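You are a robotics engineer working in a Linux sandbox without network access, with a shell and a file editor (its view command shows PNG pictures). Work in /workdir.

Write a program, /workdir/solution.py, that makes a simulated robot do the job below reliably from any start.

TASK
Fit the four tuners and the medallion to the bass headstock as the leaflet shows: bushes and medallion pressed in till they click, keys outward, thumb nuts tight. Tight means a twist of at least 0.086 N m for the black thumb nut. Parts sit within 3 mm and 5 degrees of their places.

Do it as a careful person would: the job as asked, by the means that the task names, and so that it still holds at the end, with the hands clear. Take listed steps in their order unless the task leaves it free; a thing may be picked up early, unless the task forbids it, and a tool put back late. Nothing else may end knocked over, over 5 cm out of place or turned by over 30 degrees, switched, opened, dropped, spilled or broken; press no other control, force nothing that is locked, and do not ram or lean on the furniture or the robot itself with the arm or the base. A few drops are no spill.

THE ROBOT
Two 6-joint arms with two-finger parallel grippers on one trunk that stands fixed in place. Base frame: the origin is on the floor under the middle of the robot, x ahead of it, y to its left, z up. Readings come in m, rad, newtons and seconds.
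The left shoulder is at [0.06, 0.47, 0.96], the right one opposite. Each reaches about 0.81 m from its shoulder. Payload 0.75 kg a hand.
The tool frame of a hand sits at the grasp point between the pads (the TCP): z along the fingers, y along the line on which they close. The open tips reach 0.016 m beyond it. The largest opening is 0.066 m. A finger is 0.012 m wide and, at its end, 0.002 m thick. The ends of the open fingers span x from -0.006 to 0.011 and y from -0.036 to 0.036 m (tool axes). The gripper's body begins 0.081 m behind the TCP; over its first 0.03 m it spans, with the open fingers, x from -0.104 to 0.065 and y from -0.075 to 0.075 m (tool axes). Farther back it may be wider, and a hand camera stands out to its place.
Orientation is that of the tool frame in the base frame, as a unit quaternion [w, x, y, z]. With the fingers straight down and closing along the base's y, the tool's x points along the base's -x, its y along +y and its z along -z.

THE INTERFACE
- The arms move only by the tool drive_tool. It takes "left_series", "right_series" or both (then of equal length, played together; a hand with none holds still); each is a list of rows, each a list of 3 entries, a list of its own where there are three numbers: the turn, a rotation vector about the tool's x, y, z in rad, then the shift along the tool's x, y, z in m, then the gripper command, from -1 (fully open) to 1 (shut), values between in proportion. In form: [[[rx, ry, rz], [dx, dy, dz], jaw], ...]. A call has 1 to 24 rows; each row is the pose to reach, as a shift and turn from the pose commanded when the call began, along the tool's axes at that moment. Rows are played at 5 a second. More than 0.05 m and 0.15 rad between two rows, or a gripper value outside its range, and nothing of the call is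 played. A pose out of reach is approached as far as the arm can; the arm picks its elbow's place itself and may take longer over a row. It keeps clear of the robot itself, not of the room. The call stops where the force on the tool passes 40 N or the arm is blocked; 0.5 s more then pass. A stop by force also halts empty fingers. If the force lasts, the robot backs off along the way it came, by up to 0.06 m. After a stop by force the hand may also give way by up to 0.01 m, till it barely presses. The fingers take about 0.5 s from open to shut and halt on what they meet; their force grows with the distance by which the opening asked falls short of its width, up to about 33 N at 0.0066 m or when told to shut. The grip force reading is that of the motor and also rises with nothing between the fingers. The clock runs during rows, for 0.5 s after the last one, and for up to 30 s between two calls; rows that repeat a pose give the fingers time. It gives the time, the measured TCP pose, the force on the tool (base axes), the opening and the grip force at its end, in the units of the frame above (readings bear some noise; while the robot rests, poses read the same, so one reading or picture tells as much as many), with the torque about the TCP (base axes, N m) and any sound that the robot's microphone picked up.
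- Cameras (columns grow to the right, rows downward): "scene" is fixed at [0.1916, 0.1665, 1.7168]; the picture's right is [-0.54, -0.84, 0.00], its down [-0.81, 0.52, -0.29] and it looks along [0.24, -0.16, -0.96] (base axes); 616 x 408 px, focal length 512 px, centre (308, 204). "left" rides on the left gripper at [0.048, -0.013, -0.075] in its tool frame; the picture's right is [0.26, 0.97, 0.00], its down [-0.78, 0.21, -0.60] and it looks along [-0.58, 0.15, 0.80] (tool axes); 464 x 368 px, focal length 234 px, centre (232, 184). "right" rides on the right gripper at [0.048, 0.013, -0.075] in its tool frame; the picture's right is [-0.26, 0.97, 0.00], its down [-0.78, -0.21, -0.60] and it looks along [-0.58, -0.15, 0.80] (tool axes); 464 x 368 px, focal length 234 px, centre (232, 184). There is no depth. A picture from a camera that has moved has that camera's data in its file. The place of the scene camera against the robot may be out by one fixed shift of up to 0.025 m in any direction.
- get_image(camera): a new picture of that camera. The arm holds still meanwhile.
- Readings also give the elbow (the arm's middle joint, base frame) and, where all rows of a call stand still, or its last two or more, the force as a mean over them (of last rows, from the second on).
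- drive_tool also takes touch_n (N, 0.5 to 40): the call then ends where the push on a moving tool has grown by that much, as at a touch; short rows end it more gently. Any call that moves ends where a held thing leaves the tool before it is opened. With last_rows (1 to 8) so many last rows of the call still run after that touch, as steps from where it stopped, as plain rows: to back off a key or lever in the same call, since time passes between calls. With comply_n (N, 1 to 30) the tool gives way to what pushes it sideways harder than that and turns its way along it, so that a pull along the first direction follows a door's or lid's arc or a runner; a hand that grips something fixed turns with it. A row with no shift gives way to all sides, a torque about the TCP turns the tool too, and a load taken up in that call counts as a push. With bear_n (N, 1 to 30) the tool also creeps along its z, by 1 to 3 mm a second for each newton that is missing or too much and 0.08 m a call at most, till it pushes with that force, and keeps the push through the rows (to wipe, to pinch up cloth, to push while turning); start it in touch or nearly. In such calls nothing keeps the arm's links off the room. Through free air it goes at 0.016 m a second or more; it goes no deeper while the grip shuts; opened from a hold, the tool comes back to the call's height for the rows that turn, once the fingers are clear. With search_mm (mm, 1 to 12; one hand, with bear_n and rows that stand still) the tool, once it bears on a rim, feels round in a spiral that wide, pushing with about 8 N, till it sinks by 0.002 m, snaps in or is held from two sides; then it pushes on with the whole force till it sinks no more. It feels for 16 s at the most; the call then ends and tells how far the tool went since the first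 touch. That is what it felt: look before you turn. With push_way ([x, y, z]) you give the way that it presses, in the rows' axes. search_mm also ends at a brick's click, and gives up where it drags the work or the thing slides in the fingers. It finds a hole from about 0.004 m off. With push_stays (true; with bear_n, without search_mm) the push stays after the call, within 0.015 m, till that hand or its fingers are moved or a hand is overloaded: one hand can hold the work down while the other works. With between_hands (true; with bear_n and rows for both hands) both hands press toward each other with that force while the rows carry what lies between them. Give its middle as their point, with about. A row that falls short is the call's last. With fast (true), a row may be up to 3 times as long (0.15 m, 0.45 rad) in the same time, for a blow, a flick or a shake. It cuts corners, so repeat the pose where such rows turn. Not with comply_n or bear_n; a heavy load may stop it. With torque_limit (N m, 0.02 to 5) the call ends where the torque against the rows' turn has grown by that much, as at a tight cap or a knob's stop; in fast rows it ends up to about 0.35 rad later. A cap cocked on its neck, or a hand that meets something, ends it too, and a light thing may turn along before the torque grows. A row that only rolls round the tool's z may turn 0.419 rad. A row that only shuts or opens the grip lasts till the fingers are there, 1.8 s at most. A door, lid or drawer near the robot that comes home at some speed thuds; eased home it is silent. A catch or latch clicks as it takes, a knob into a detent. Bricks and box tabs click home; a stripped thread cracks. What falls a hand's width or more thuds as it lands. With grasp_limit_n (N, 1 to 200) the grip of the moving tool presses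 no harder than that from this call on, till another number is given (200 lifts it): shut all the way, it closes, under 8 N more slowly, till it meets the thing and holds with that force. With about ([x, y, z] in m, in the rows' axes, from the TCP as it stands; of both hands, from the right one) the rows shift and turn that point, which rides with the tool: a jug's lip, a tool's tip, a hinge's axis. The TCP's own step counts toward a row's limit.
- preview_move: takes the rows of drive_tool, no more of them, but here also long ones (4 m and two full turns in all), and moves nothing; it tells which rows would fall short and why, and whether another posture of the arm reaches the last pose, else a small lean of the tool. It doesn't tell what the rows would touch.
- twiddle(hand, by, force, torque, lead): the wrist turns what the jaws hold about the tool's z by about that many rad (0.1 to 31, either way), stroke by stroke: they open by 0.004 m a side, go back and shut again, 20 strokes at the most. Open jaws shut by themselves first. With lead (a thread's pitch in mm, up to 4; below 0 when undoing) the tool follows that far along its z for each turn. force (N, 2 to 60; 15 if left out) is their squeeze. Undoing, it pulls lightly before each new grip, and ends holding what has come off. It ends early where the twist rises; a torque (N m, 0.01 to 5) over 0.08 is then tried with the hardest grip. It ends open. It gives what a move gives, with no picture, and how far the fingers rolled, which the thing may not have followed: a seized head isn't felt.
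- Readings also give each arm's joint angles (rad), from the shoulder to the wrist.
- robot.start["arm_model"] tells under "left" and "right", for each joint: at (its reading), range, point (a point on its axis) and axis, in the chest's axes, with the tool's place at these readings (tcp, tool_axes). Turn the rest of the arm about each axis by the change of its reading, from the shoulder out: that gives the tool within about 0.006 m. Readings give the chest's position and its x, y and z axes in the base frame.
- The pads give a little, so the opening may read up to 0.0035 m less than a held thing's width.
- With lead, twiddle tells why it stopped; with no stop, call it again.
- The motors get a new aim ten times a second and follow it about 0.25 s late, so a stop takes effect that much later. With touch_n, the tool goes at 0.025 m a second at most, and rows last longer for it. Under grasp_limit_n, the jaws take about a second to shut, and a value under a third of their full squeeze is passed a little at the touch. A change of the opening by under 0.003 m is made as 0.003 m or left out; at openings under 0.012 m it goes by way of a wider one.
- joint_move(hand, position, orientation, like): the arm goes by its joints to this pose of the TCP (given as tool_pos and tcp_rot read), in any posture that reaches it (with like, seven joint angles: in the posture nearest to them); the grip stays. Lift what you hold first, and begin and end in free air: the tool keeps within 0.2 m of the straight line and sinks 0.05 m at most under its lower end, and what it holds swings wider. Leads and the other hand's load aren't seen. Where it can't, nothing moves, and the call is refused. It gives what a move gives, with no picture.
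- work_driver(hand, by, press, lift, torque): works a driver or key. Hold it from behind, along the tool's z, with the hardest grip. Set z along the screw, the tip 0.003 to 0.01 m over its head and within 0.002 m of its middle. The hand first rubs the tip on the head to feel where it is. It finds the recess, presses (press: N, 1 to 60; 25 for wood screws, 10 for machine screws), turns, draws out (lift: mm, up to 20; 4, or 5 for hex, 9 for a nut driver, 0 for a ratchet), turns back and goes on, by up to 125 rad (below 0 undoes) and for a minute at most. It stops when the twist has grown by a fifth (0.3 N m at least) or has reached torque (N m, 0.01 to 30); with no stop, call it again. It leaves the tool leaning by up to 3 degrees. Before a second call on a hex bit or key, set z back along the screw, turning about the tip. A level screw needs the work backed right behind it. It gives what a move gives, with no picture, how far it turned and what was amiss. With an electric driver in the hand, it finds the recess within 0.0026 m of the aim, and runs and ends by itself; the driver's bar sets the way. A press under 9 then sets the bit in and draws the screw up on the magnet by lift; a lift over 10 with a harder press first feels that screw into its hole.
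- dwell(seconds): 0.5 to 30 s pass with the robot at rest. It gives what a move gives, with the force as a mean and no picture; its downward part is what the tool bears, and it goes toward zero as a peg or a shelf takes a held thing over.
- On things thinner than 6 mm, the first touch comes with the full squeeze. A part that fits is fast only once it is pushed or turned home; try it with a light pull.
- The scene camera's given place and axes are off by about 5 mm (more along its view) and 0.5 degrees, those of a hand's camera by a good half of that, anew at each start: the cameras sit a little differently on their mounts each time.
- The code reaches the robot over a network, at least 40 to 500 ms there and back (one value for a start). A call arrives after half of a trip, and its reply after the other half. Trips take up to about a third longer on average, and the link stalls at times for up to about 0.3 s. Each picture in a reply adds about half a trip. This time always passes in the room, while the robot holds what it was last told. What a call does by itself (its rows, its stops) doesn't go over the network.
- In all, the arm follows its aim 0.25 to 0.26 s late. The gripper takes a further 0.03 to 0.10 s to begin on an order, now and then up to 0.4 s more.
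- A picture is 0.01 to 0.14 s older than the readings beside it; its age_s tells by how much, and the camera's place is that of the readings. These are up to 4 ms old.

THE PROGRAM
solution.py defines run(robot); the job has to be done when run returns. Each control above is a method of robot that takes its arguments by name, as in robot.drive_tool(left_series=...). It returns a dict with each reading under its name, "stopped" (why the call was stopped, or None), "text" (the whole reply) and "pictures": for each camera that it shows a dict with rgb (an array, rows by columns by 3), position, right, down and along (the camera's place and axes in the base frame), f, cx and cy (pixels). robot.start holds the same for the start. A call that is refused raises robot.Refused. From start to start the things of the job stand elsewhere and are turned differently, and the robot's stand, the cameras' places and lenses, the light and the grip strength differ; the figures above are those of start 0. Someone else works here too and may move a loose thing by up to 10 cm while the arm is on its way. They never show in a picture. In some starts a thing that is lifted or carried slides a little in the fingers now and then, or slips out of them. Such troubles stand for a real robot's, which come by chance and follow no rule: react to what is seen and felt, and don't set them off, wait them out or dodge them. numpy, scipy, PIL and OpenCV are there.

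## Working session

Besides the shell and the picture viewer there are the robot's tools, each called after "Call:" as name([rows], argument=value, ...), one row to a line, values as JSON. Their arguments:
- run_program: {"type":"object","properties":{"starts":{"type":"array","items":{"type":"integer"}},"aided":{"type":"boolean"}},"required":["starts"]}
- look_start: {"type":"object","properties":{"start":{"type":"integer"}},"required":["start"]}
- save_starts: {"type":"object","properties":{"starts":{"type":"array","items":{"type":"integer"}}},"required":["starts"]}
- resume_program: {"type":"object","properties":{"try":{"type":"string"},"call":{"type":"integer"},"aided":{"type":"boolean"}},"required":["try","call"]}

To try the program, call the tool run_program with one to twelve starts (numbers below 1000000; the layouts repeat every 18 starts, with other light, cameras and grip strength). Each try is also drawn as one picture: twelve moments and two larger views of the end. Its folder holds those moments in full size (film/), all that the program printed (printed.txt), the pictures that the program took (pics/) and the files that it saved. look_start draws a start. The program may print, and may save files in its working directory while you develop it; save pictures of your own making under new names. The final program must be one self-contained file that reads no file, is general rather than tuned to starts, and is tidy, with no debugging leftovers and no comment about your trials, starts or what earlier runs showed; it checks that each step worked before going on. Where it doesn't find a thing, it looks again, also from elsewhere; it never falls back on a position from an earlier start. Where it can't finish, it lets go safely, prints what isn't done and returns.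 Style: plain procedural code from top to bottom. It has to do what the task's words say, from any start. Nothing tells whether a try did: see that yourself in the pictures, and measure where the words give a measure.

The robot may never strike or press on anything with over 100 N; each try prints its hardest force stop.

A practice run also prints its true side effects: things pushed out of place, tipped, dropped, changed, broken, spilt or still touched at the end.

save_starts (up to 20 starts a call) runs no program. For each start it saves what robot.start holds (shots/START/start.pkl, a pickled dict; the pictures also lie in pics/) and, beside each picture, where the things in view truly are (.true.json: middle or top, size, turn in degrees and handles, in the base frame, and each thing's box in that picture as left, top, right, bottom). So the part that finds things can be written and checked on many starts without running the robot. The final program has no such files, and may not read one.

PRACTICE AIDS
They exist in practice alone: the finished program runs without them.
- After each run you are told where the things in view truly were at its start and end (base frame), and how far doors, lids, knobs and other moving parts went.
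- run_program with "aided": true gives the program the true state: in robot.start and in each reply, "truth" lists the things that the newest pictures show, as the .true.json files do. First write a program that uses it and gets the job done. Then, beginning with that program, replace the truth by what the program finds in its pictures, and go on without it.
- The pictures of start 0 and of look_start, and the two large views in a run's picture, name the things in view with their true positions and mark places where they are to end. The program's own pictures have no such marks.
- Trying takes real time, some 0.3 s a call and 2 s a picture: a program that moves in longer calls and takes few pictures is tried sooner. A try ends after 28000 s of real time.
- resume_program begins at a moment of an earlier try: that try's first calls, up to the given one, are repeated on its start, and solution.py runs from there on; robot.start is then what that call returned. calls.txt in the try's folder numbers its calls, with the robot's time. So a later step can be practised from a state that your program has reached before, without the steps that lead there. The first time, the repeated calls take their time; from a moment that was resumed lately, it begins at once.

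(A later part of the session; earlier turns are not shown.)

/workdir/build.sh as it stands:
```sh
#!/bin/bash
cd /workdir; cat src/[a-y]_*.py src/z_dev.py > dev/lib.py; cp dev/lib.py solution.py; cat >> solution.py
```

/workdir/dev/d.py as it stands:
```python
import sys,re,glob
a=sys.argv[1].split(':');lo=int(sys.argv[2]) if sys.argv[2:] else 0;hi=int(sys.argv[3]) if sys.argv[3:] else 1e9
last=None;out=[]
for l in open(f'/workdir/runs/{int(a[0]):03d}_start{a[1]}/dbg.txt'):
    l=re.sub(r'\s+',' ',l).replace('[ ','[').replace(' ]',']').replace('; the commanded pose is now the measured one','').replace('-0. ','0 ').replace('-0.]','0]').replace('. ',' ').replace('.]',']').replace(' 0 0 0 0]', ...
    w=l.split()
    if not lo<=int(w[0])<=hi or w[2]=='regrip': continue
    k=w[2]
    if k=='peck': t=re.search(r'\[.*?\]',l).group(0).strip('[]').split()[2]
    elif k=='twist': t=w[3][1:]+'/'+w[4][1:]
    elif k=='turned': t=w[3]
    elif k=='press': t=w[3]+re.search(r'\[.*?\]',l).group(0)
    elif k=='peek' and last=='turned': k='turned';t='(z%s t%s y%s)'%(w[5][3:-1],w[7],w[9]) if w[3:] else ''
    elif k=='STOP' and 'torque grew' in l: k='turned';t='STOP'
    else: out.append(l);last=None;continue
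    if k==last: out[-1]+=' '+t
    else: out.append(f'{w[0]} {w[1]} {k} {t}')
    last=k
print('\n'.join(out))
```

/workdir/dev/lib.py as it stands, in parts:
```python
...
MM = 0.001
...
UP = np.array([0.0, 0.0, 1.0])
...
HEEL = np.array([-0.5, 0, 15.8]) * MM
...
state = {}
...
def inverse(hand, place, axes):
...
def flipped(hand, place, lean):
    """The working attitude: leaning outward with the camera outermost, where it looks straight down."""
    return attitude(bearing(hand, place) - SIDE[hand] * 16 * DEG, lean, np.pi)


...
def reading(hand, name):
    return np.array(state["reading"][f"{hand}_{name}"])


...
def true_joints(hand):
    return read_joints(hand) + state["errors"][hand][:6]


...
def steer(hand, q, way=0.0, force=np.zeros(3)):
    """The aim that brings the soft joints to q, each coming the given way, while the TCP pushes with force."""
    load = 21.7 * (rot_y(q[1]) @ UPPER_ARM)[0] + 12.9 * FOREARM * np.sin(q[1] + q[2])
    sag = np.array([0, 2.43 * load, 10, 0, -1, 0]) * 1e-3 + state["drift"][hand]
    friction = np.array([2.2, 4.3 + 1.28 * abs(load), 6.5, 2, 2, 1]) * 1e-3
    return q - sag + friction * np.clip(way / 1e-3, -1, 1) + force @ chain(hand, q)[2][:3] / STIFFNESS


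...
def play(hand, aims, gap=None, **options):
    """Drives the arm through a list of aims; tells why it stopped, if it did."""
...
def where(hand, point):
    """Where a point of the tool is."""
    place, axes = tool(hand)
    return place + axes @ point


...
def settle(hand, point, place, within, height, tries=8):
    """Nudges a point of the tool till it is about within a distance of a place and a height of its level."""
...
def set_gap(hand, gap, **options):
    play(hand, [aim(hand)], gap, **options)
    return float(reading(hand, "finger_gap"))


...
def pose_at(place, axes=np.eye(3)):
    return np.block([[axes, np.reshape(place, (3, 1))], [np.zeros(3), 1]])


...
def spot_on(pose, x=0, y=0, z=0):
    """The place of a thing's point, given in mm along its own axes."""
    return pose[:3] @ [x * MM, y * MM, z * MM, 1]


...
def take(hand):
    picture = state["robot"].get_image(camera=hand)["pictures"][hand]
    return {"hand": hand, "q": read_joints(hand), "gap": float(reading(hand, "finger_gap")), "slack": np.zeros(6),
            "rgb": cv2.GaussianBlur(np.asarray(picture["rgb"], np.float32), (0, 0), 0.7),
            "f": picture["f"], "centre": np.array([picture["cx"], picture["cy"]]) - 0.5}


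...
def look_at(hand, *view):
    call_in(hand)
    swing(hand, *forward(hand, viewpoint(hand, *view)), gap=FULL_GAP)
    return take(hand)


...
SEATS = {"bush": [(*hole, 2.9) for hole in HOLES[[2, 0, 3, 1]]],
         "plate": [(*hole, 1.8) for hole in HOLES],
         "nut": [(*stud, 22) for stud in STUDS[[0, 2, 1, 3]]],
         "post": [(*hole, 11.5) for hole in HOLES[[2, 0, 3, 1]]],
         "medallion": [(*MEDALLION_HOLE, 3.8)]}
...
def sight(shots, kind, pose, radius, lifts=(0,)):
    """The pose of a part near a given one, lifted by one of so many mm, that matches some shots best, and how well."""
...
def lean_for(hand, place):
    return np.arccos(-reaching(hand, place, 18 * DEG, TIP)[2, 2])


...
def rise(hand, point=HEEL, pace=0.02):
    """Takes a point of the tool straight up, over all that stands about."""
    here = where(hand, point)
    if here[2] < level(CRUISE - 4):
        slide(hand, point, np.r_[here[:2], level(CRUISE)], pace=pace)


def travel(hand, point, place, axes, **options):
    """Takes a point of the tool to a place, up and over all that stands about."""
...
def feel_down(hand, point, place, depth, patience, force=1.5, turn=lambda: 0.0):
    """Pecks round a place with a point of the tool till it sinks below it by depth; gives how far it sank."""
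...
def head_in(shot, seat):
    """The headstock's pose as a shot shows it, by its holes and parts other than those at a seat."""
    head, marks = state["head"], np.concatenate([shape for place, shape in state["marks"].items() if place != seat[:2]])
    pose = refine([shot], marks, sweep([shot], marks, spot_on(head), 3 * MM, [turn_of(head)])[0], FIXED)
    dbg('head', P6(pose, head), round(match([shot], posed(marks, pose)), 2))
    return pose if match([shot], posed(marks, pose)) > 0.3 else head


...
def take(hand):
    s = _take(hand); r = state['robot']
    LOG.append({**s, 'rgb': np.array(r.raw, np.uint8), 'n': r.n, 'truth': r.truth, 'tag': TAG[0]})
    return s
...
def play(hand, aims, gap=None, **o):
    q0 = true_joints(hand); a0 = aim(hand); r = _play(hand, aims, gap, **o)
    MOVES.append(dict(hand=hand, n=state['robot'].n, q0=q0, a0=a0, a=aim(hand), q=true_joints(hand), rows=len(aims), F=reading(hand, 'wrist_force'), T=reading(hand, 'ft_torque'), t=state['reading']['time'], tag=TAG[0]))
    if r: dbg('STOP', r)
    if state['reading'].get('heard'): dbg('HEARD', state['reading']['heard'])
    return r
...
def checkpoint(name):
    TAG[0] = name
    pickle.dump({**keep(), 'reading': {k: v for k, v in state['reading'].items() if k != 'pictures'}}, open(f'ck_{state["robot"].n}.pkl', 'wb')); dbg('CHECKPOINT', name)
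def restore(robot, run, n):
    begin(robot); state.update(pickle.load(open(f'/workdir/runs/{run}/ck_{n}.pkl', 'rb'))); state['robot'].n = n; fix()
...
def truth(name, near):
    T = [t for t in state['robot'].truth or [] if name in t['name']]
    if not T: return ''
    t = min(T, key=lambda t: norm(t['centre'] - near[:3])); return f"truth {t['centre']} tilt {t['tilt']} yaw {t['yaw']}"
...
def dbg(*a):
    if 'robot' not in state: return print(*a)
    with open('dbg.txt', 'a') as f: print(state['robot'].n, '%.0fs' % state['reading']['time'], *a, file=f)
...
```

```bash
cd /workdir && cat > dev/g.sh <<'E'
#!/bin/bash
for d in /workdir/runs/$(printf %03d $1)_start*; do python /workdir/dev/d.py $1:${d##*start} | grep -E "over|shut|press|HEARD|CHECK|peek|STOP|MISHAP" | cut -d' ' -f3- | sed -E 's/ F \[[^]]*\]//; s/peek \[[0-9., -]*, 0.([0-9]*)\] tilt ([0-9]*).*/z\1 t\2/; s/ gap 0.0/ g/' | tr '\n' ';' | sed 's/CHECKPOINT bush;/\n/g; s/;over/\n  over/g' | cut -c1-330; echo; done
E
chmod +x dev/g.sh; dev/g.sh 53; grep CHECK runs/053*/dbg.txt | grep test
```

```text
CHECKPOINT test;
over [0.6 0.1 0.8] g22;shut7 [0.4 -0.7 0.6] g175;shut16 [-0.1 -0.2 0.8] g169;shut200 [-0.1 -0.3 0.9] g166;z781 t2
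  over [-0.6 0.1 1.8] g216;shut7 [-0.3 -1.1 4.1] g;z781 t0
  over [0.3 0.2 2.5] g22;shut7 [1.9 -1.6 4.1] g;z781 t0
  over [-0.2 -0.5 2.7] g22;shut7 [0.5 0.1 3.9] g;z781 t0;
over [0.4 0 1.3] g209;shut7 [0.5 -0.5 1.5] g167;shut16 [-0.2 -0.7 1.4] g164;shut200 [-0.2 -0.8 1.7] g158;z782 t1
  over [-0.1 0.1 1.7] g22;shut7 [0.9 1.1 3.7] g;z781 t0
  over [0.5 0 3.8] g22;shut7 [1.4 -0.2 4.1] g;z781 t0
  over [-0.4 0.2 2.5] g22;shut7 [0.9 0.9 3.7] g;z781 t0;
over [0.6 0.1 0.7] g236;shut7 [0.6 -0.7 0.7] g173;shut16 [0.6 -0.7 0.7] g169;shut200 [0.5 -0.6 0.7] g166;z781 t0
  over [0.1 0.4 1.7] g216;STOP stopped in row 1 (left hand): the held thing left the tool;shut7 [-0.6 -0.4 3.3] g;z781 t0
  over [-0.4 0.1 2.2] g22;STOP stopped in row 1 (left hand): the held thing left the tool;shut7 [-0.6 1 3.7] g;z781 t0
  over [0.3 0.4 2.6] g22;shut7 [0.4 1.5 3.8] g;z781 t0;
over [0.5 0.8 1.2] g211;shut7 [0.2 0.6 1.6] g146;STOP stopped in row 1 (left hand): the held thing left the tool;shut16 [-0.1 -0.2 3.2] g;z781 t0
  over [-0.3 -0.3 1.3] g22;shut7 [-0.4 0.2 1.7] g151;STOP stopped in row 1 (left hand): the held thing left the tool;shut16 [-0.2 0 3.8] g;z781 t0
  over [0 0 2.3] g22;STOP stopped in row 1 (left hand): the held thing left the tool;shut7 [-1.1 -0.6 3.6] g;z781 t0
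  over [0.2 -0.6 2.9] g22;shut7 [-0.5 0.3 1.8] g144;STOP stopped in row 1 (left hand): the held thing left the tool;shut16 [0.8 6 4.1] g;z781 t0;

CHECKPOINT test;
over [0.4 0.2 0.7] g224;shut7 [0.3 0.5 0.7] g169;shut16 [0.1 0.2 0.7] g164;shut200 [-0.3 0.1 0.9] g161;z781 t0
  over [-0.2 -0.2 1.5] g221;shut7 [0.9 0.1 2.3] g156;STOP stopped in row 1 (left hand): the held thing left the tool;shut16 [0.5 -0.8 3.5] g;z781 t0
  over [-0.4 0.2 2.5] g221;shut7 [0.7 1.8 3.9] g;z781 t0
  over [-0.1 0.1 2.6] g221;shut7 [0.3 3.2 3.8] g;z781 t0;
over [-0.2 -0.1 1] g208;STOP stopped in row 1 (left hand): the held thing left the tool;shut7 [-0.1 6.6 3.2] g;z781 t1
  over [0 0.2 1.8] g221;STOP stopped in row 1 (left hand): the held thing left the tool;shut7 [-0.7 1.9 3.3] g;z781 t0
  over [0.6 0.3 2.1] g221;shut7 [-0.1 2.4 3.8] g;z781 t0
  over [0.6 0.8 4.3] g221;shut7 [0.4 1.5 4.3] g;z781 t0;
over [-0.1 -0.5 0.7] g213;shut7 [0 0.4 0.9] g164;shut16 [0 0.4 1.1] g161;STOP stopped in row 1 (left hand): the held thing left the tool;shut200 [2.3 -0.3 5.2] g;z781 t0
  over [0.4 -0.5 1.5] g221;shut7 [0.1 -0.1 1.6] g164;STOP stopped in row 1 (left hand): the held thing left the tool;shut16 [0.5 -7.1 3.8] g;z781 t0
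  over [0 0 2.2] g221;shut7 [0.6 1.3 3.6] g07;z781 t0
  over [0.6 -0.6 1.8] g221;shut7 [-0.5 -0.3 1.2] g;z781 t0;
over [-0.2 -0.3 0.9] g237;shut7 [-0.3 -0.1 1.2] g166;shut16 [-0.1 0 1.4] g164;shut200 [-0.6 -0.1 1.2] g161;z782 t0
  over [-0.9 -0.6 1.5] g221;shut7 [-0.2 1.6 3.9] g;z781 t0
  over [-0.2 0.3 2.4] g221;shut7 [0.1 -0.1 3.7] g;z781 t0
  over [-0.2 -0.4 2.7] g221;shut7 [-0.8 5.3 3.2] g;z781 t1;

runs/053_start25/dbg.txt:178 269s CHECKPOINT test
runs/053_start28/dbg.txt:216 287s CHECKPOINT test
```

```bash
cd /workdir && cat > dev/x_g3.py <<'E'

def trial(hand, seat):
    top = spot_on(head_in(look_at(hand, spot_on(state["head"], *seat), 0.135), seat), *seat) + UP * MM
    axes = flipped(hand, top, lean_for(hand, top))
    F = flipped(hand, top, 0) * [1, -1, -1]
    c = state['clicks']
    for x in (-4, -2.5, -1, 0, 1, 2.5, 4):
        travel(hand, HEEL, top + UP * 5 * MM, axes, gap=0.013)
        top = spot_on(sight([take(hand)], "bush", pose_at(top), 2.5 * MM)[0])
        spot = top + F[:, 0] * x * MM
        settle(hand, HEEL, spot + UP * 1.5 * MM, 0.4 * MM, 0.8 * MM)
        feel_down(hand, HEEL, spot, 4 * MM, 2)
        q = true_joints(hand); o = str(((where(hand, HEEL) - top) @ F * 1e3).round(1))
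        for force in (3, 5, 7):
            play(hand, [steer(hand, q, np.eye(6)[1], -UP * force)] * 2)
            take(hand); o += ' %s t%s' % (((where(hand, HEEL) - top) @ F * 1e3).round(1), truth('bush', top).split()[-3])
            if state['clicks'] > c: break
        dbg('TEST', x, o)
        play(hand, [steer(hand, inverse(hand, top + UP * 5 * MM - axes @ HEEL, axes))] * 2)
        if state['clicks'] > c: break
    rise(hand)

def _run(robot):
    restore(robot, '053_start25', 178)
    for seat in SEATS['bush']:
        checkpoint('bush')
        trial('left', seat)
E
./build.sh < dev/x_g3.py
```

```text
(no output)
```

Call:
resume_program(try="053_start25", call=178, aided=true)

```text
start 25: the program ran to its end; ended at 706 s after 394 calls; force stops 0; side effects: none; picture: runs/054_start25/film.png
truly, at the start (base frame, m): tuner plate middle [0.465, 0.181, 0.746], turned -120.0 degrees; geared string post middle [0.441, -0.069, 0.769], turned -90.0 degrees; tuner plate middle [0.447, 0.325, 0.746], turned -121.0 degrees; geared string post middle [0.441, -0.123, 0.769], turned -90.0 degrees; tuner plate middle [0.573, 0.219, 0.746], turned -92.0 degrees; geared string post middle [0.441, -0.177, 0.769], turned -90.0 degrees; tuner plate middle [0.607, 0.351, 0.746], turned -84.0 degrees; geared string post middle [0.441, -0.231, 0.769], turned -90.0 degrees; brass bush middle [0.352, 0.193, 0.757], turned -78.0 degrees; black thumb nut middle [0.361, -0.07, 0.766], turned -90.0 degrees; brass bush middle [0.368, 0.143, 0.757], turned -92.0 degrees; black thumb nut middle [0.361, -0.12, 0.766], turned -90.0 degrees; brass bush middle [0.361, 0.08, 0.757], turned -90.0 degrees; black thumb nut middle [0.361, -0.17, 0.766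], turned -90.0 degrees; brass bush middle [0.361, 0.03, 0.757], turned -90.0 degrees; black thumb nut middle [0.361, -0.22, 0.766], turned -90.0 degrees
truly, at the end (base frame, m): geared string post middle [0.441, -0.069, 0.769], turned -90.0 degrees; tuner plate middle [0.447, 0.325, 0.746], turned -121.0 degrees; geared string post middle [0.441, -0.177, 0.769], turned -90.0 degrees; geared string post middle [0.441, -0.231, 0.769], turned -90.0 degrees; brass bush middle [0.512, 0.108, 0.781], turned -49.0 degrees; black thumb nut middle [0.361, -0.07, 0.766], turned -90.0 degrees; black thumb nut middle [0.361, -0.12, 0.766], turned -90.0 degrees; brass bush middle [0.512, 0.038, 0.78], turned -71.0 degrees; black thumb nut middle [0.361, -0.17, 0.766], turned -90.0 degrees; brass bush middle [0.554, 0.018, 0.781], turned -90.0 degrees; black thumb nut middle [0.361, -0.22, 0.766], turned -90.0 degrees; round blue medallion middle [0.361, -0.02, 0.757], turned -90.0 degrees; tuner leaflet middle [0.738, 0.046, 0.873], turned -87.0 degrees
```

```bash
cd /workdir && python dev/d.py 54:25 | grep -E "TEST|HEARD|STOP|CHECK" | cut -d' ' -f3-
```

```text
CHECKPOINT bush
TEST -4 [-5 -0.6 -1.8] [-4.7 -0.4 -1.9] t2 [-4.8 -0.5 -2.1] t2 [-5.4 -0.3 -3] t3
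TEST -2.5 [-3.1 -0.2 -0.9] [-3.5 -0.2 -1.4] t1 [-3.4 -0.2 -1.7] t1 [-3.2 0 -1.8] t1
TEST -1 [0 0.1 -0.8] [0.8 0.5 -1] t0 [1 0.4 -1] t0 [0.9 0.2 -1.2] t0
TEST 0 [1.2 0.6 -0.9] [1.6 0.7 -1.1] t0 [1.8 1 -1.4] t0 [1.8 1 -1.4] t0
TEST 1 [1.3 -0.3 -0.8] [1.1 -0.5 -0.9] t1 [1.2 -0.4 -1] t1 [1.6 -0.3 -1.2] t0
TEST 2.5 [3 0.5 -0.5] [3.3 0.5 -0.7] t1 [3.7 0.9 -0.9] t1 [3.8 1 -1.1] t1
TEST 4 [3.8 0.1 -0.6] [3.9 0.3 -0.9] t3 [4 0.6 -1.5] t5 [2.7 -2.4 -3.8] t9
CHECKPOINT bush
TEST -4 [-4 -0.1 -2] [-4 -0.2 -2.1] t1 [-3.5 -0.1 -2.4] t1 [-4.2 -0.1 -2.8] t4
TEST -2.5 [-3.1 -0.4 -0.7] [-3.4 -0.7 -1.4] t3 [-3.5 0.1 -2.1] t4 [-4.4 -0.3 -2.4] t4
TEST -1 [-1.3 0.3 -0.8] [-1.6 0.2 -1.1] t2 [-1.7 0.5 -1.5] t2 [-1.8 0.4 -1.8] t4
TEST 0 [-0.2 0.1 -0.9] [0.4 0.4 -1.3] t0 [0.5 0.3 -1.5] t1 [0 0.3 -1.8] t3
TEST 1 [1.3 0 -1] [1 -0.3 -1.1] t0 [1.3 -0.1 -1.5] t1 [1.1 -0.2 -1.4] t1
TEST 2.5 [2.7 -0.1 -1] [2.7 -0.3 -1.1] t0 [2.9 -0.2 -1.2] t0 [3.1 -0.1 -1.3] t0
TEST 4 [2.6 -0.4 -0.6] [2 -0.8 -1] t0 [2 -0.8 -1.2] t0 [2.1 -0.8 -1.4] t0
CHECKPOINT bush
TEST -4 [-4.3 0.3 -1.8] [-4.6 0.3 -2.2] t1 [-4.7 0.3 -2.5] t2 [-5 0.4 -3] t5
HEARD snap
CHECKPOINT bush
TEST -4 [-3.7 0.4 -1.4] [-3.5 0.5 -1.6] t0 [-3.5 0.4 -1.7] t0 [-3.2 0.5 -1.9] t0
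TEST -2.5 [-3.1 0.4 -1.2] [-3.5 0.3 -1.4] t0 [-3.5 0.3 -1.5] t0 [-3.5 0.3 -1.5] t0
TEST -1 [-0.4 0.2 -0.3] [-0.2 0 -0.2] t0 [-0.3 0 -0.5] t1 [0.1 0.1 -0.7] t0
TEST 0 [1.3 -0.4 -0.2] [1.3 -0.5 -0.3] t0 [1.4 -0.4 -0.4] t0 [1.5 -0.4 -0.6] t0
TEST 1 [1.9 -0.2 -0.2] [2.1 0.2 -0.2] t0 [1.9 0.2 -0.3] t0 [1.8 0 -0.6] t0
TEST 2.5 [2.6 -0.5 -0.1] [2.9 -0.6 -0.2] t0 [2.7 -0.6 -0.3] t0 [2.4 -0.7 -0.5] t0
TEST 4 [4.3 -0.1 0] [4.2 -0.2 -0.1] t0 [4.6 -0.2 -0.3] t1 [4.6 -0.3 -0.7] t2
```

```bash
cd /workdir && cat > dev/x_g3.py <<'E'

def trial(hand, seat):
    top = spot_on(head_in(look_at(hand, spot_on(state["head"], *seat), 0.135), seat), *seat) + UP * MM
    axes = flipped(hand, top, lean_for(hand, top))
    F = flipped(hand, top, 0) * [1, -1, -1]
    c = state['clicks']
    for x, forces in [(x, (4, 7)) for x in (0, 1, 2, 3, 4, 5)] + [(2.2, (5, 8, 11, 14, 17, 20))] * 2:
        travel(hand, HEEL, top + UP * 5 * MM, axes, gap=0.013)
        top = spot_on(sight([take(hand)], "bush", pose_at(top), 2.5 * MM)[0])
        spot = top + F[:, 0] * x * MM
        settle(hand, HEEL, spot + UP * 1.5 * MM, 0.4 * MM, 0.8 * MM)
        feel_down(hand, HEEL, spot, 4 * MM, 2)
        q = true_joints(hand); o = str(((where(hand, HEEL) - top) @ F * 1e3).round(1))
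        for force in forces:
            play(hand, [steer(hand, q, np.eye(6)[1], -UP * force)] * 2)
            take(hand); o += ' %d%s t%s' % (force, ((where(hand, HEEL) - top) @ F * 1e3).round(1), truth('bush', top).split()[-3])
            if state['clicks'] > c: break
        dbg('TEST', x, o)
        play(hand, [steer(hand, inverse(hand, top + UP * 5 * MM - axes @ HEEL, axes))] * 2)
        if state['clicks'] > c: break
    rise(hand)

def _run(robot):
    restore(robot, '053_start28', 216)
    for seat in SEATS['bush']:
        checkpoint('bush')
        trial('left', seat)
E
./build.sh < dev/x_g3.py
```

```text
(no output)
```

Call:
resume_program(try="053_start28", call=216, aided=true)

```text
start 28: the program ran to its end; ended at 730 s after 455 calls; force stops 0; side effects: none; picture: runs/055_start28/film.png
truly, at the start (base frame, m): tuner plate middle [0.452, 0.125, 0.746], turned -86.0 degrees; geared string post middle [0.441, -0.069, 0.769], turned -90.0 degrees; tuner plate middle [0.443, 0.311, 0.746], turned -107.0 degrees; geared string post middle [0.441, -0.123, 0.769], turned -90.0 degrees; tuner plate middle [0.557, 0.202, 0.746], turned -80.0 degrees; geared string post middle [0.441, -0.177, 0.769], turned -90.0 degrees; tuner plate middle [0.583, 0.346, 0.746], turned -77.0 degrees; geared string post middle [0.441, -0.231, 0.769], turned -90.0 degrees; brass bush middle [0.361, 0.18, 0.757], turned -90.0 degrees; black thumb nut middle [0.361, -0.07, 0.766], turned -90.0 degrees; brass bush middle [0.361, 0.129, 0.757], turned -86.0 degrees; black thumb nut middle [0.361, -0.12, 0.766], turned -90.0 degrees; brass bush middle [0.361, 0.08, 0.757], turned -90.0 degrees; black thumb nut middle [0.361, -0.17, 0.766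], turned -90.0 degrees; brass bush middle [0.354, 0.045, 0.757], turned -94.0 degrees; black thumb nut middle [0.361, -0.22, 0.766], turned -90.0 degrees
truly, at the end (base frame, m): tuner plate middle [0.452, 0.125, 0.746], turned -86.0 degrees; geared string post middle [0.441, -0.069, 0.769], turned -90.0 degrees; geared string post middle [0.441, -0.123, 0.769], turned -90.0 degrees; geared string post middle [0.441, -0.177, 0.769], turned -90.0 degrees; geared string post middle [0.441, -0.231, 0.769], turned -90.0 degrees; brass bush middle [0.512, 0.108, 0.78], turned -89.0 degrees; black thumb nut middle [0.361, -0.07, 0.766], turned -90.0 degrees; black thumb nut middle [0.361, -0.12, 0.766], turned -90.0 degrees; brass bush middle [0.512, 0.038, 0.78], turned -86.0 degrees; black thumb nut middle [0.361, -0.17, 0.766], turned -90.0 degrees; brass bush middle [0.554, 0.018, 0.78], turned -102.0 degrees; black thumb nut middle [0.361, -0.22, 0.766], turned -90.0 degrees; round blue medallion middle [0.361, -0.02, 0.757], turned -90.0 degrees; tuner leaflet middle [0.74, 0.048, 0.873], turned -92.0 degrees
```

```bash
cd /workdir && python dev/d.py 55:28 | grep -E "TEST|HEARD|STOP|CHECK" | cut -d' ' -f3-
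```

```text
CHECKPOINT bush
TEST 0 [0.2 -0.5 0.3] 4[0.3 -0.5 0.1] t0 7[0.3 -0.5 0] t1
TEST 1 [1.8 0.2 0.5] 4[1.9 0.3 0.3] t0 7[1.7 0.2 0.1] t0
TEST 2 [2.6 -0.2 0.3] 4[2.8 -0.1 0.1] t0 7[2.9 0.1 0] t1
TEST 3 [2.8 -2.4 -2.6] 4[2.7 -2.5 -2.6] t8 7[2.7 -2.4 -2.7] t8
TEST 4 [3.5 0.1 0.4] 4[3.2 0.1 0.2] t0 7[3.2 0.1 0.1] t1
TEST 5 [6 0.4 0] 4[6.8 0.6 -0.1] t5 7[6.5 0.8 -1] t6
HEARD snap
TEST 2.2 [2.1 -0.2 0.5] 5[1.5 -0.2 0] t0 8[2 0 -0.2] t0 11[1.8 0.2 -0.3] t0 14[1.6 -0.1 -1.1] t0
CHECKPOINT bush
TEST 0 [0.4 -0.3 -0.4] 4[0.3 -0.3 -0.7] t1 7[-0.1 -0.2 -1.4] t3
TEST 1 [1 -0.5 -0.2] 4[0.3 -1.9 -2.7] t5 7[0.1 -2 -3.1] t5
TEST 2 [2.1 -0.6 0.1] 4[2.3 -0.3 -0.4] t0 7[2.6 -0.2 -0.6] t1
TEST 3 [3.9 -0.1 0.5] 4[4 0 -0.1] t1 7[4.4 0 -0.6] t2
TEST 4 [4.4 0 0] 4[5.1 0.3 -0.4] t1 7[5.1 0.2 -0.6] t1
TEST 5 [6.5 0.7 -1.1] 4[7.6 0.5 -2.3] t0 7[7.4 0.7 -3.8] t0
STOP stopped in row 2 (left hand): the held thing left the tool
TEST 2.2 [1.4 0.1 0] 5[1.1 0.2 -0.5] t1 8[1.3 0.2 -0.7] t1 11[1.1 0 -1.6] t0 14[1 0.2 -1.7] t0 17[1 0.1 -1.7] t0 20[1 0.3 -1.7] t0
TEST 2.2 [2.7 0.2 -0.9] 5[3 0.4 -1.5] t0 8[2.9 0.5 -1.6] t0 11[2.8 0.6 -1.5] t0 14[2.9 0.7 -1.5] t0 17[2.9 0.9 -1.5] t0 20[2.7 0.8 -1.4] t0
CHECKPOINT bush
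TEST 0 [0.2 0.2 0.6] 4[0.7 0.6 0.1] t1 7[0.1 0.6 0] t1
TEST 1 [0.4 0 0.6] 4[0.7 0.4 0.3] t0 7[1 0.5 -0.3] t1
TEST 2 [2.3 0.2 1.4] 4[2.5 -0.5 0.1] t0 7[2.5 -0.3 0.1] t0
TEST 3 [4 0.2 0.2] 4[4.1 0.3 0.2] t1 7[4.1 0.4 0.1] t1
TEST 4 [5 0.3 0.2] 4[5.9 -0.1 -0.2] t5 7[5.3 0 -0.4] t3
TEST 5 [5.9 0.2 0.3] 4[6.8 0 -0.5] t5 7[6.4 0.1 -0.7] t3
HEARD snap
TEST 2.2 [2.6 -0.2 0.4] 5[2.5 -0.2 0.2] t0 8[2.5 0 -0.1] t1 11[2.7 0.4 -1] t0
CHECKPOINT bush
TEST 0 [0.1 -0.1 0.7] 4[-0.1 -0.1 0.4] t0 7[-0.3 0 0.3] t1
TEST 1 [1.1 -0.3 0.8] 4[1 -0.3 0.6] t0 7[0.9 -0.1 0.3] t1
TEST 2 [2.1 0.3 0.5] 4[2 0.5 0.5] t0 7[1.9 0.6 0.2] t0
TEST 3 [3.2 -0.9 0.6] 4[3 -0.8 0.6] t3 7[3.1 -0.7 0.2] t3
TEST 4 [4.1 -0.3 0.8] 4[4 -0.4 0.7] t2 7[4 -0.2 0.5] t2
TEST 5 [4.9 0.9 0.6] 4[5.1 1 0.1] t3 7[5 1 -0.2] t3
HEARD snap
TEST 2.2 [2.5 0 0.8] 5[3.1 0.3 0.3] t1 8[2.5 0.1 0.3] t1 11[2.3 0.2 -0.5] t0
```

```bash
cd /workdir && sed -n '300,312p' runs/055_start28/calls.txt | cut -c1-150; grep -c . runs/055_start28/calls.txt; grep -n -i "snap" runs/055_start28/calls.txt | cut -c1-200 | head; cat > dev/x_g3.py <<'E'

def trial(hand, seat, gap):
    top = spot_on(head_in(look_at(hand, spot_on(state["head"], *seat), 0.135), seat), *seat) + UP * MM
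    axes = flipped(hand, top, lean_for(hand, top))
    F = flipped(hand, top, 0) * [1, -1, -1]
    c = state['clicks']
    for y, forces in [(y, (4, 7)) for y in (-1.6, -1.2, -0.8, -0.4, 0.4, 0.8, 1.2, 1.6)] + [(0, (5, 8, 11, 14, 17, 20))]:
        set_gap(hand, 0.02)
        travel(hand, HEEL, top + UP * 5 * MM, axes, gap=gap)
        top = spot_on(sight([take(hand)], "bush", pose_at(top), 2.5 * MM)[0])
        spot = top + F @ [1.8, y, 0] * MM
        settle(hand, HEEL, spot + UP * 1.5 * MM, 0.3 * MM, 0.8 * MM)
        o = 'g%.1f y%.1f' % (reading(hand, 'finger_gap') * 1e3, ((where(hand, HEEL) - top) @ F * 1e3)[1])
        feel_down(hand, HEEL, spot, 4 * MM, 2)
        q = true_joints(hand); o += str(((where(hand, HEEL) - top) @ F * 1e3).round(1))
        for force in forces:
            play(hand, [steer(hand, q, np.eye(6)[1], -UP * force)] * 2)
            r = state['robot'].get_image(camera=hand)
            if r.get('heard'): dbg('HEARD in picture', r['heard'], list(r))
            o += ' %d%s t%s' % (force, ((where(hand, HEEL) - top) @ F * 1e3).round(1)[1:], truth('bush', top).split()[-3])
            if state['clicks'] > c: break
        dbg('TEST', o)
        play(hand, [steer(hand, inverse(hand, top + UP * 5 * MM - axes @ HEEL, axes))] * 2)
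        if state['clicks'] > c: break
    rise(hand)

def _run(robot):
    restore(robot, '053_start28', 216)
    for seat, gap in zip(SEATS['bush'], (14, 15, 14.5, 14.5)):
        checkpoint('bush')
        trial('left', seat, gap * MM)
E
./build.sh < dev/x_g3.py
```

```text
300 371.4 s drive_tool
301 372.4 s drive_tool
302 372.5 s get_image
303 373.6 s drive_tool
304 373.7 s get_image
305 374.8 s drive_tool
306 376.2 s drive_tool
307 376.3 s get_image
308 377.9 s drive_tool
309 379.1 s drive_tool
310 380.3 s drive_tool
311 381.5 s drive_tool
312 382.8 s drive_tool
671
```

Call:
resume_program(try="053_start28", call=216, aided=true)

```text
start 28: the program crashed; ended at 726 s after 435 calls; force stops 0; side effects: none; picture: runs/056_start28/film.png
truly, at the start (base frame, m): tuner plate middle [0.452, 0.125, 0.746], turned -86.0 degrees; geared string post middle [0.441, -0.069, 0.769], turned -90.0 degrees; tuner plate middle [0.443, 0.311, 0.746], turned -107.0 degrees; geared string post middle [0.441, -0.123, 0.769], turned -90.0 degrees; tuner plate middle [0.557, 0.202, 0.746], turned -80.0 degrees; geared string post middle [0.441, -0.177, 0.769], turned -90.0 degrees; tuner plate middle [0.583, 0.346, 0.746], turned -77.0 degrees; geared string post middle [0.441, -0.231, 0.769], turned -90.0 degrees; brass bush middle [0.361, 0.18, 0.757], turned -90.0 degrees; black thumb nut middle [0.361, -0.07, 0.766], turned -90.0 degrees; brass bush middle [0.361, 0.129, 0.757], turned -86.0 degrees; black thumb nut middle [0.361, -0.12, 0.766], turned -90.0 degrees; brass bush middle [0.361, 0.08, 0.757], turned -90.0 degrees; black thumb nut middle [0.361, -0.17, 0.766], turned -90.0 degrees; brass bush middle [0.354, 0.045, 0.757],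 turned -94.0 degrees; black thumb nut middle [0.361, -0.22, 0.766], turned -90.0 degrees
truly, at the end (base frame, m): tuner plate middle [0.452, 0.125, 0.746], turned -86.0 degrees; geared string post middle [0.441, -0.069, 0.769], turned -90.0 degrees; geared string post middle [0.441, -0.123, 0.769], turned -90.0 degrees; geared string post middle [0.441, -0.177, 0.769], turned -90.0 degrees; geared string post middle [0.441, -0.231, 0.769], turned -90.0 degrees; brass bush middle [0.512, 0.108, 0.78], turned -65.0 degrees; black thumb nut middle [0.361, -0.07, 0.766], turned -90.0 degrees; black thumb nut middle [0.361, -0.12, 0.766], turned -90.0 degrees; brass bush middle [0.512, 0.038, 0.781], turned -82.0 degrees; black thumb nut middle [0.361, -0.17, 0.766], turned -90.0 degrees; brass bush middle [0.554, 0.018, 0.781], turned -90.0 degrees; black thumb nut middle [0.361, -0.22, 0.766], turned -90.0 degrees; round blue medallion middle [0.361, -0.02, 0.757], turned -90.0 degrees; tuner leaflet middle [0.74, 0.048, 0.873], turned -92.0 degrees
Traceback (most recent call last):
  File "solution.py", line 1555, in run
    try: _run(robot)
         ~~~~^^^^^^^
  File "solution.py", line 1637, in _run
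    trial('left', seat, gap * MM)
    ~~~~~^^^^^^^^^^^^^^^^^^^^^^^^
  File "solution.py", line 1615, in trial
    travel(hand, HEEL, top + UP * 5 * MM, axes, gap=gap)
    ~~~~~~^^^^^^^^^^^^^^^^^^^^^^^^^^^^^^^^^^^^^^^^^^^^^^
  File "solution.py", line 968, in travel
    slide(hand, point, place, axes, 0.016, **options)
    ~~~~~^^^^^^^^^^^^^^^^^^^^^^^^^^^^^^^^^^^^^^^^^^^^
  File "solution.py", line 253, in slide
    follow(hand, path, pace, **options)
    ~~~~~~^^^^^^^^^^^^^^^^^^^^^^^^^^^^^
  File "solution.py", line 210, in follow
    raise RuntimeError(stopped)
RuntimeError: stopped in row 3 (left hand): the held thing left the tool; the commanded pose is now the measured one
```

```bash
cd /workdir && python dev/d.py 56:28 | grep -E "TEST|HEARD|STOP|CHECK" | cut -d' ' -f3- | cut -c1-250
```

```text
CHECKPOINT bush
TEST g14.3 y-1.7[0.8 -2.4 -1.4] 4[-4.1 -2.7] t8 7[-3.9 -2.7] t8
TEST g14.3 y-1.4[2 -0.5 0] 4[-0.4 -0.2] t5 7[-0.2 -1] t7
TEST g14.3 y-0.7[2.2 -0.2 -0.1] 4[0.2 -0.7] t7 7[0.4 -0.8] t8
TEST g12.2 y-0.4[1.4 -0.5 0.4] 4[-0.3 0.1] t1 7[-0.3 0] t0
TEST g14.3 y-0.1[2.2 0.9 0.5] 4[1.1 0.4] t0 7[1.1 0.3] t0
TEST g12.5 y0.9[2 1 0.5] 4[1.3 0.1] t1 7[1.2 0.1] t1
TEST g14.6 y1.2[2.9 0.8 0.4] 4[0.9 -0.3] t3 7[0.9 -0.8] t5
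TEST g13.5 y1.3[1.6 1.3 0.5] 4[1.4 0.2] t3 7[1.5 -0.3] t4
HEARD snap
TEST g13.5 y-0.2[2.1 0 0.3] 5[0 0.2] t0 8[0.2 0] t0 11[0.3 0.1] t0 14[0.4 -1] t0
CHECKPOINT bush
TEST g15.3 y-1.5[1 -2.4 -2.1] 4[-2.4 -2.6] t4 7[-2.4 -2.6] t4
TEST g15.1 y-1.4[1.7 -1.1 -0.3] 4[-0.8 -1.3] t6 7[-0.6 -1.6] t6
TEST g15.1 y-0.9[2.1 0.4 -0.8] 4[0.4 -1.4] t6 7[0.6 -1.8] t7
TEST g14.8 y-0.2[2.3 0.2 -0.2] 4[0.2 -0.7] t6 7[0.2 -0.7] t7
HEARD snap
TEST g14.6 y0.3[1.6 0.7 -0.1] 4[0.7 -0.9] t0
CHECKPOINT bush
TEST g14.3 y-1.4[2.4 -3.1 -2] 4[-2.9 -2.2] t7 7[-2.8 -2.3] t8
TEST g14.3 y-1.2[3.4 -2.8 -1.8] 4[-2.5 -2] t8 7[-2.6 -2] t8
TEST g15.1 y-1.0[2.5 -0.1 0.1] 4[0.3 -0.5] t6 7[0.4 -1.2] t7
TEST g15.1 y-0.2[2.2 0.2 0.3] 4[0.5 -0.4] t6 7[0.5 -0.5] t6
TEST g14.0 y0.5[1.3 0.5 0.8] 4[0.6 0] t2 7[0.8 -0.8] t5
TEST g14.0 y0.8[1.4 1.2 -0.1] 4[1.1 -0.5] t6 7[1.1 -1] t7
TEST g14.3 y1.3[2.6 0.1 0.1] 4[0.1 0] t5 7[0.4 -1.2] t6
TEST g14.3 y1.3[2.3 0.6 -0.1] 4[0.9 -0.5] t6 7[1 -1] t8
TEST g14.3 y-0.2[1.9 0.2 0.4] 5[0.3 0] t1 8[0.5 -1.3] t6 11[0.6 -1.6] t6 14[0.5 -1.5] t6 17[0.6 -1.5] t6 20[0.8 -1.6] t6
CHECKPOINT bush
TEST g14.3 y-1.6[2.3 -0.9 0.4] 4[-0.9 0.1] t5 7[-0.6 -0.8] t7
STOP stopped in row 3 (left hand): the held thing left the tool
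```

```bash
cd /workdir && sed -i 's/(14, 15, 14.5, 14.5)/(12.1, 11.2, 12.1, 11.2)/; s/set_gap(hand, 0.02)/set_gap(hand, 0.04)/; s/(-1.6, -1.2, -0.8, -0.4, 0.4, 0.8, 1.2, 1.6)/(-1.3, -0.9, -0.5, 0.5, 0.9, 1.3, 1.7, 2.1)/' dev/x_g3.py && ./build.sh < dev/x_g3.py
```

```text
(no output)
```

Call:
resume_program(try="053_start28", call=216, aided=true)

```text
start 28: the program ran to its end; ended at 865 s after 568 calls; force stops 1, the hardest at 40 N; side effects: none; picture: runs/057_start28/film.png
truly, at the start (base frame, m): tuner plate middle [0.452, 0.125, 0.746], turned -86.0 degrees; geared string post middle [0.441, -0.069, 0.769], turned -90.0 degrees; tuner plate middle [0.443, 0.311, 0.746], turned -107.0 degrees; geared string post middle [0.441, -0.123, 0.769], turned -90.0 degrees; tuner plate middle [0.557, 0.202, 0.746], turned -80.0 degrees; geared string post middle [0.441, -0.177, 0.769], turned -90.0 degrees; tuner plate middle [0.583, 0.346, 0.746], turned -77.0 degrees; geared string post middle [0.441, -0.231, 0.769], turned -90.0 degrees; brass bush middle [0.361, 0.18, 0.757], turned -90.0 degrees; black thumb nut middle [0.361, -0.07, 0.766], turned -90.0 degrees; brass bush middle [0.361, 0.129, 0.757], turned -86.0 degrees; black thumb nut middle [0.361, -0.12, 0.766], turned -90.0 degrees; brass bush middle [0.361, 0.08, 0.757], turned -90.0 degrees; black thumb nut middle [0.361, -0.17, 0.766], turned -90.0 degrees; brass bush middle [0.354, 0.045, 0.757], turned -94.0 degrees; black thumb nut middle [0.361, -0.22, 0.766], turned -90.0 degrees
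truly, at the end (base frame, m): tuner plate middle [0.452, 0.125, 0.746], turned -86.0 degrees; geared string post middle [0.441, -0.069, 0.769], turned -90.0 degrees; geared string post middle [0.441, -0.123, 0.769], turned -90.0 degrees; geared string post middle [0.441, -0.177, 0.769], turned -90.0 degrees; geared string post middle [0.441, -0.231, 0.769], turned -90.0 degrees; brass bush middle [0.511, 0.108, 0.786], turned -52.0 degrees; black thumb nut middle [0.361, -0.07, 0.766], turned -90.0 degrees; black thumb nut middle [0.361, -0.12, 0.766], turned -90.0 degrees; brass bush middle [0.512, 0.038, 0.781], turned -88.0 degrees; black thumb nut middle [0.361, -0.17, 0.766], turned -90.0 degrees; brass bush middle [0.554, 0.018, 0.78], turned -110.0 degrees; black thumb nut middle [0.361, -0.22, 0.766], turned -90.0 degrees; round blue medallion middle [0.361, -0.02, 0.757], turned -90.0 degrees; tuner leaflet middle [0.74, 0.048, 0.873], turned -92.0 degrees
```

```bash
cd /workdir && python dev/d.py 57:28 | grep -E "TEST|HEARD|STOP|CHECK" | cut -d' ' -f3- | cut -c1-350
```

```text
CHECKPOINT bush
TEST g12.0 y-1.5[1.5 -2.8 -2.7] 4[-2.8 -2.7] t7 7[-2.5 -3.3] t7
TEST g12.2 y-2.4[2.9 -2.6 2.2] 4[-2.6 2.1] t7 7[-2.7 1.7] t6
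TEST g12.0 y-3.4[3.1 -3.2 1.7] 4[-3.1 1.6] t6 7[-3.1 1.2] t7
TEST g12.2 y2.2[1.7 3.2 -1.5] 4[3.2 -1.6] t0 7[3.6 -1.8] t0
TEST g11.7 y1.1[1.3 2.3 -2.8] 4[2.4 -2.7] t3 7[2.6 -2.9] t3
TEST g11.7 y0.9[1.2 3.1 -2.5] 4[3.3 -2.7] t3 7[3.5 -2.8] t3
TEST g12.2 y1.5[0.7 3.5 -3] 4[4.2 -3.6] t7 7[4.3 -3.7] t7
TEST g11.7 y2.2[1.1 4.1 -3.1] 4[4.2 -3.3] t6 7[4.4 -3.3] t6
TEST g12.7 y3.0[1.3 3.3 0.9] 5[3.6 0.6] t20 8[4 0.6] t19 11[4.4 0.6] t17 14[4.3 0.6] t17 17[4.4 0.5] t19 20[4.3 0.5] t19
CHECKPOINT bush
TEST g11.4 y-1.6[2.9 -3.7 -3] 4[-3.6 -3] t6 7[-3.6 -3] t7
STOP stopped in row 1 (left hand): the force on the tool passed its limit at 40 N (the readings are from after the stop)
TEST g11.2 y-1.0[2.5 -0.8 0.1] 4[-0.7 -0.1] t1 7[-0.7 -0.5] t3
HEARD snap
TEST g11.4 y-0.7[2.7 0.5 0.1] 4[0.7 -0.3] t1 7[0.8 -1] t0
CHECKPOINT bush
TEST g12.0 y-1.0[1.8 -2.4 -2] 4[-2.4 -2.2] t7 7[-2.2 -2.9] t8
TEST g11.7 y-0.6[2.8 -1.4 -0.3] 4[-2.3 -2.2] t7 7[-2 -2.5] t8
TEST g12.2 y-0.5[3 -0.5 0.2] 4[-0.3 0] t1 7[-0.1 -0.3] t0
TEST g12.2 y1.0[2.2 1 0.4] 4[1 0.4] t0 7[1.2 0.1] t0
TEST g12.2 y1.0[2.6 1.3 0.4] 4[1.3 0] t1 7[1.3 -0.4] t4
TEST g12.2 y1.1[1.9 0.7 0.4] 4[0.8 0.2] t0 7[0.9 -0.1] t0
TEST g12.2 y1.1[1 2.5 -2.9] 4[2.7 -3.2] t8 7[3 -3.8] t8
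TEST g12.2 y2.1[1.9 2.8 -2.7] 4[3.2 -3.5] t9 7[3.3 -3.5] t8
TEST g12.2 y-0.1[2.5 -0.8 0] 5[-1.2 -0.4] t2 8[-1.7 -1] t5 11[-3 -2.5] t7 14[-2.8 -2.5] t8 17[-2.8 -2.5] t8 20[-2.7 -2.6] t8
CHECKPOINT bush
TEST g10.9 y-1.6[2.3 -2.3 0.8] 4[-2.3 -0.2] t6 7[-2.4 -0.3] t6
TEST g11.4 y-0.2[2.4 -1.1 1.2] 4[-1.7 -0.1] t3 7[-1.8 -0.5] t4
TEST g11.4 y-0.7[2.4 -1.2 0.4] 4[-1.1 0.2] t3 7[-1.8 -0.9] t5
TEST g11.4 y0.7[2.5 0.9 0.9] 4[0.9 0.9] t0 7[1 0.7] t0
TEST g11.4 y1.2[2 2 0.3] 4[2.2 0.2] t5 7[2.4 0.1] t6
TEST g11.4 y1.5[2.2 1.6 0.6] 4[1.7 0.6] t0 7[3 -0.7] t6
TEST g11.4 y2.0[1.5 2.2 0.6] 4[3.1 -3.5] t4 7[3.1 -3.7] t5
TEST g11.2 y2.0[1.3 2.9 -3.2] 4[3.1 -3.4] t4 7[3 -3.4] t3
HEARD snap
TEST g11.2 y-0.0[2.3 0.7 0.9] 5[0.9 0.4] t1 8[0.9 0.5] t1 11[1 0.4] t1 14[1.1 0.3] t1 17[0.9 -0.7] t0
```

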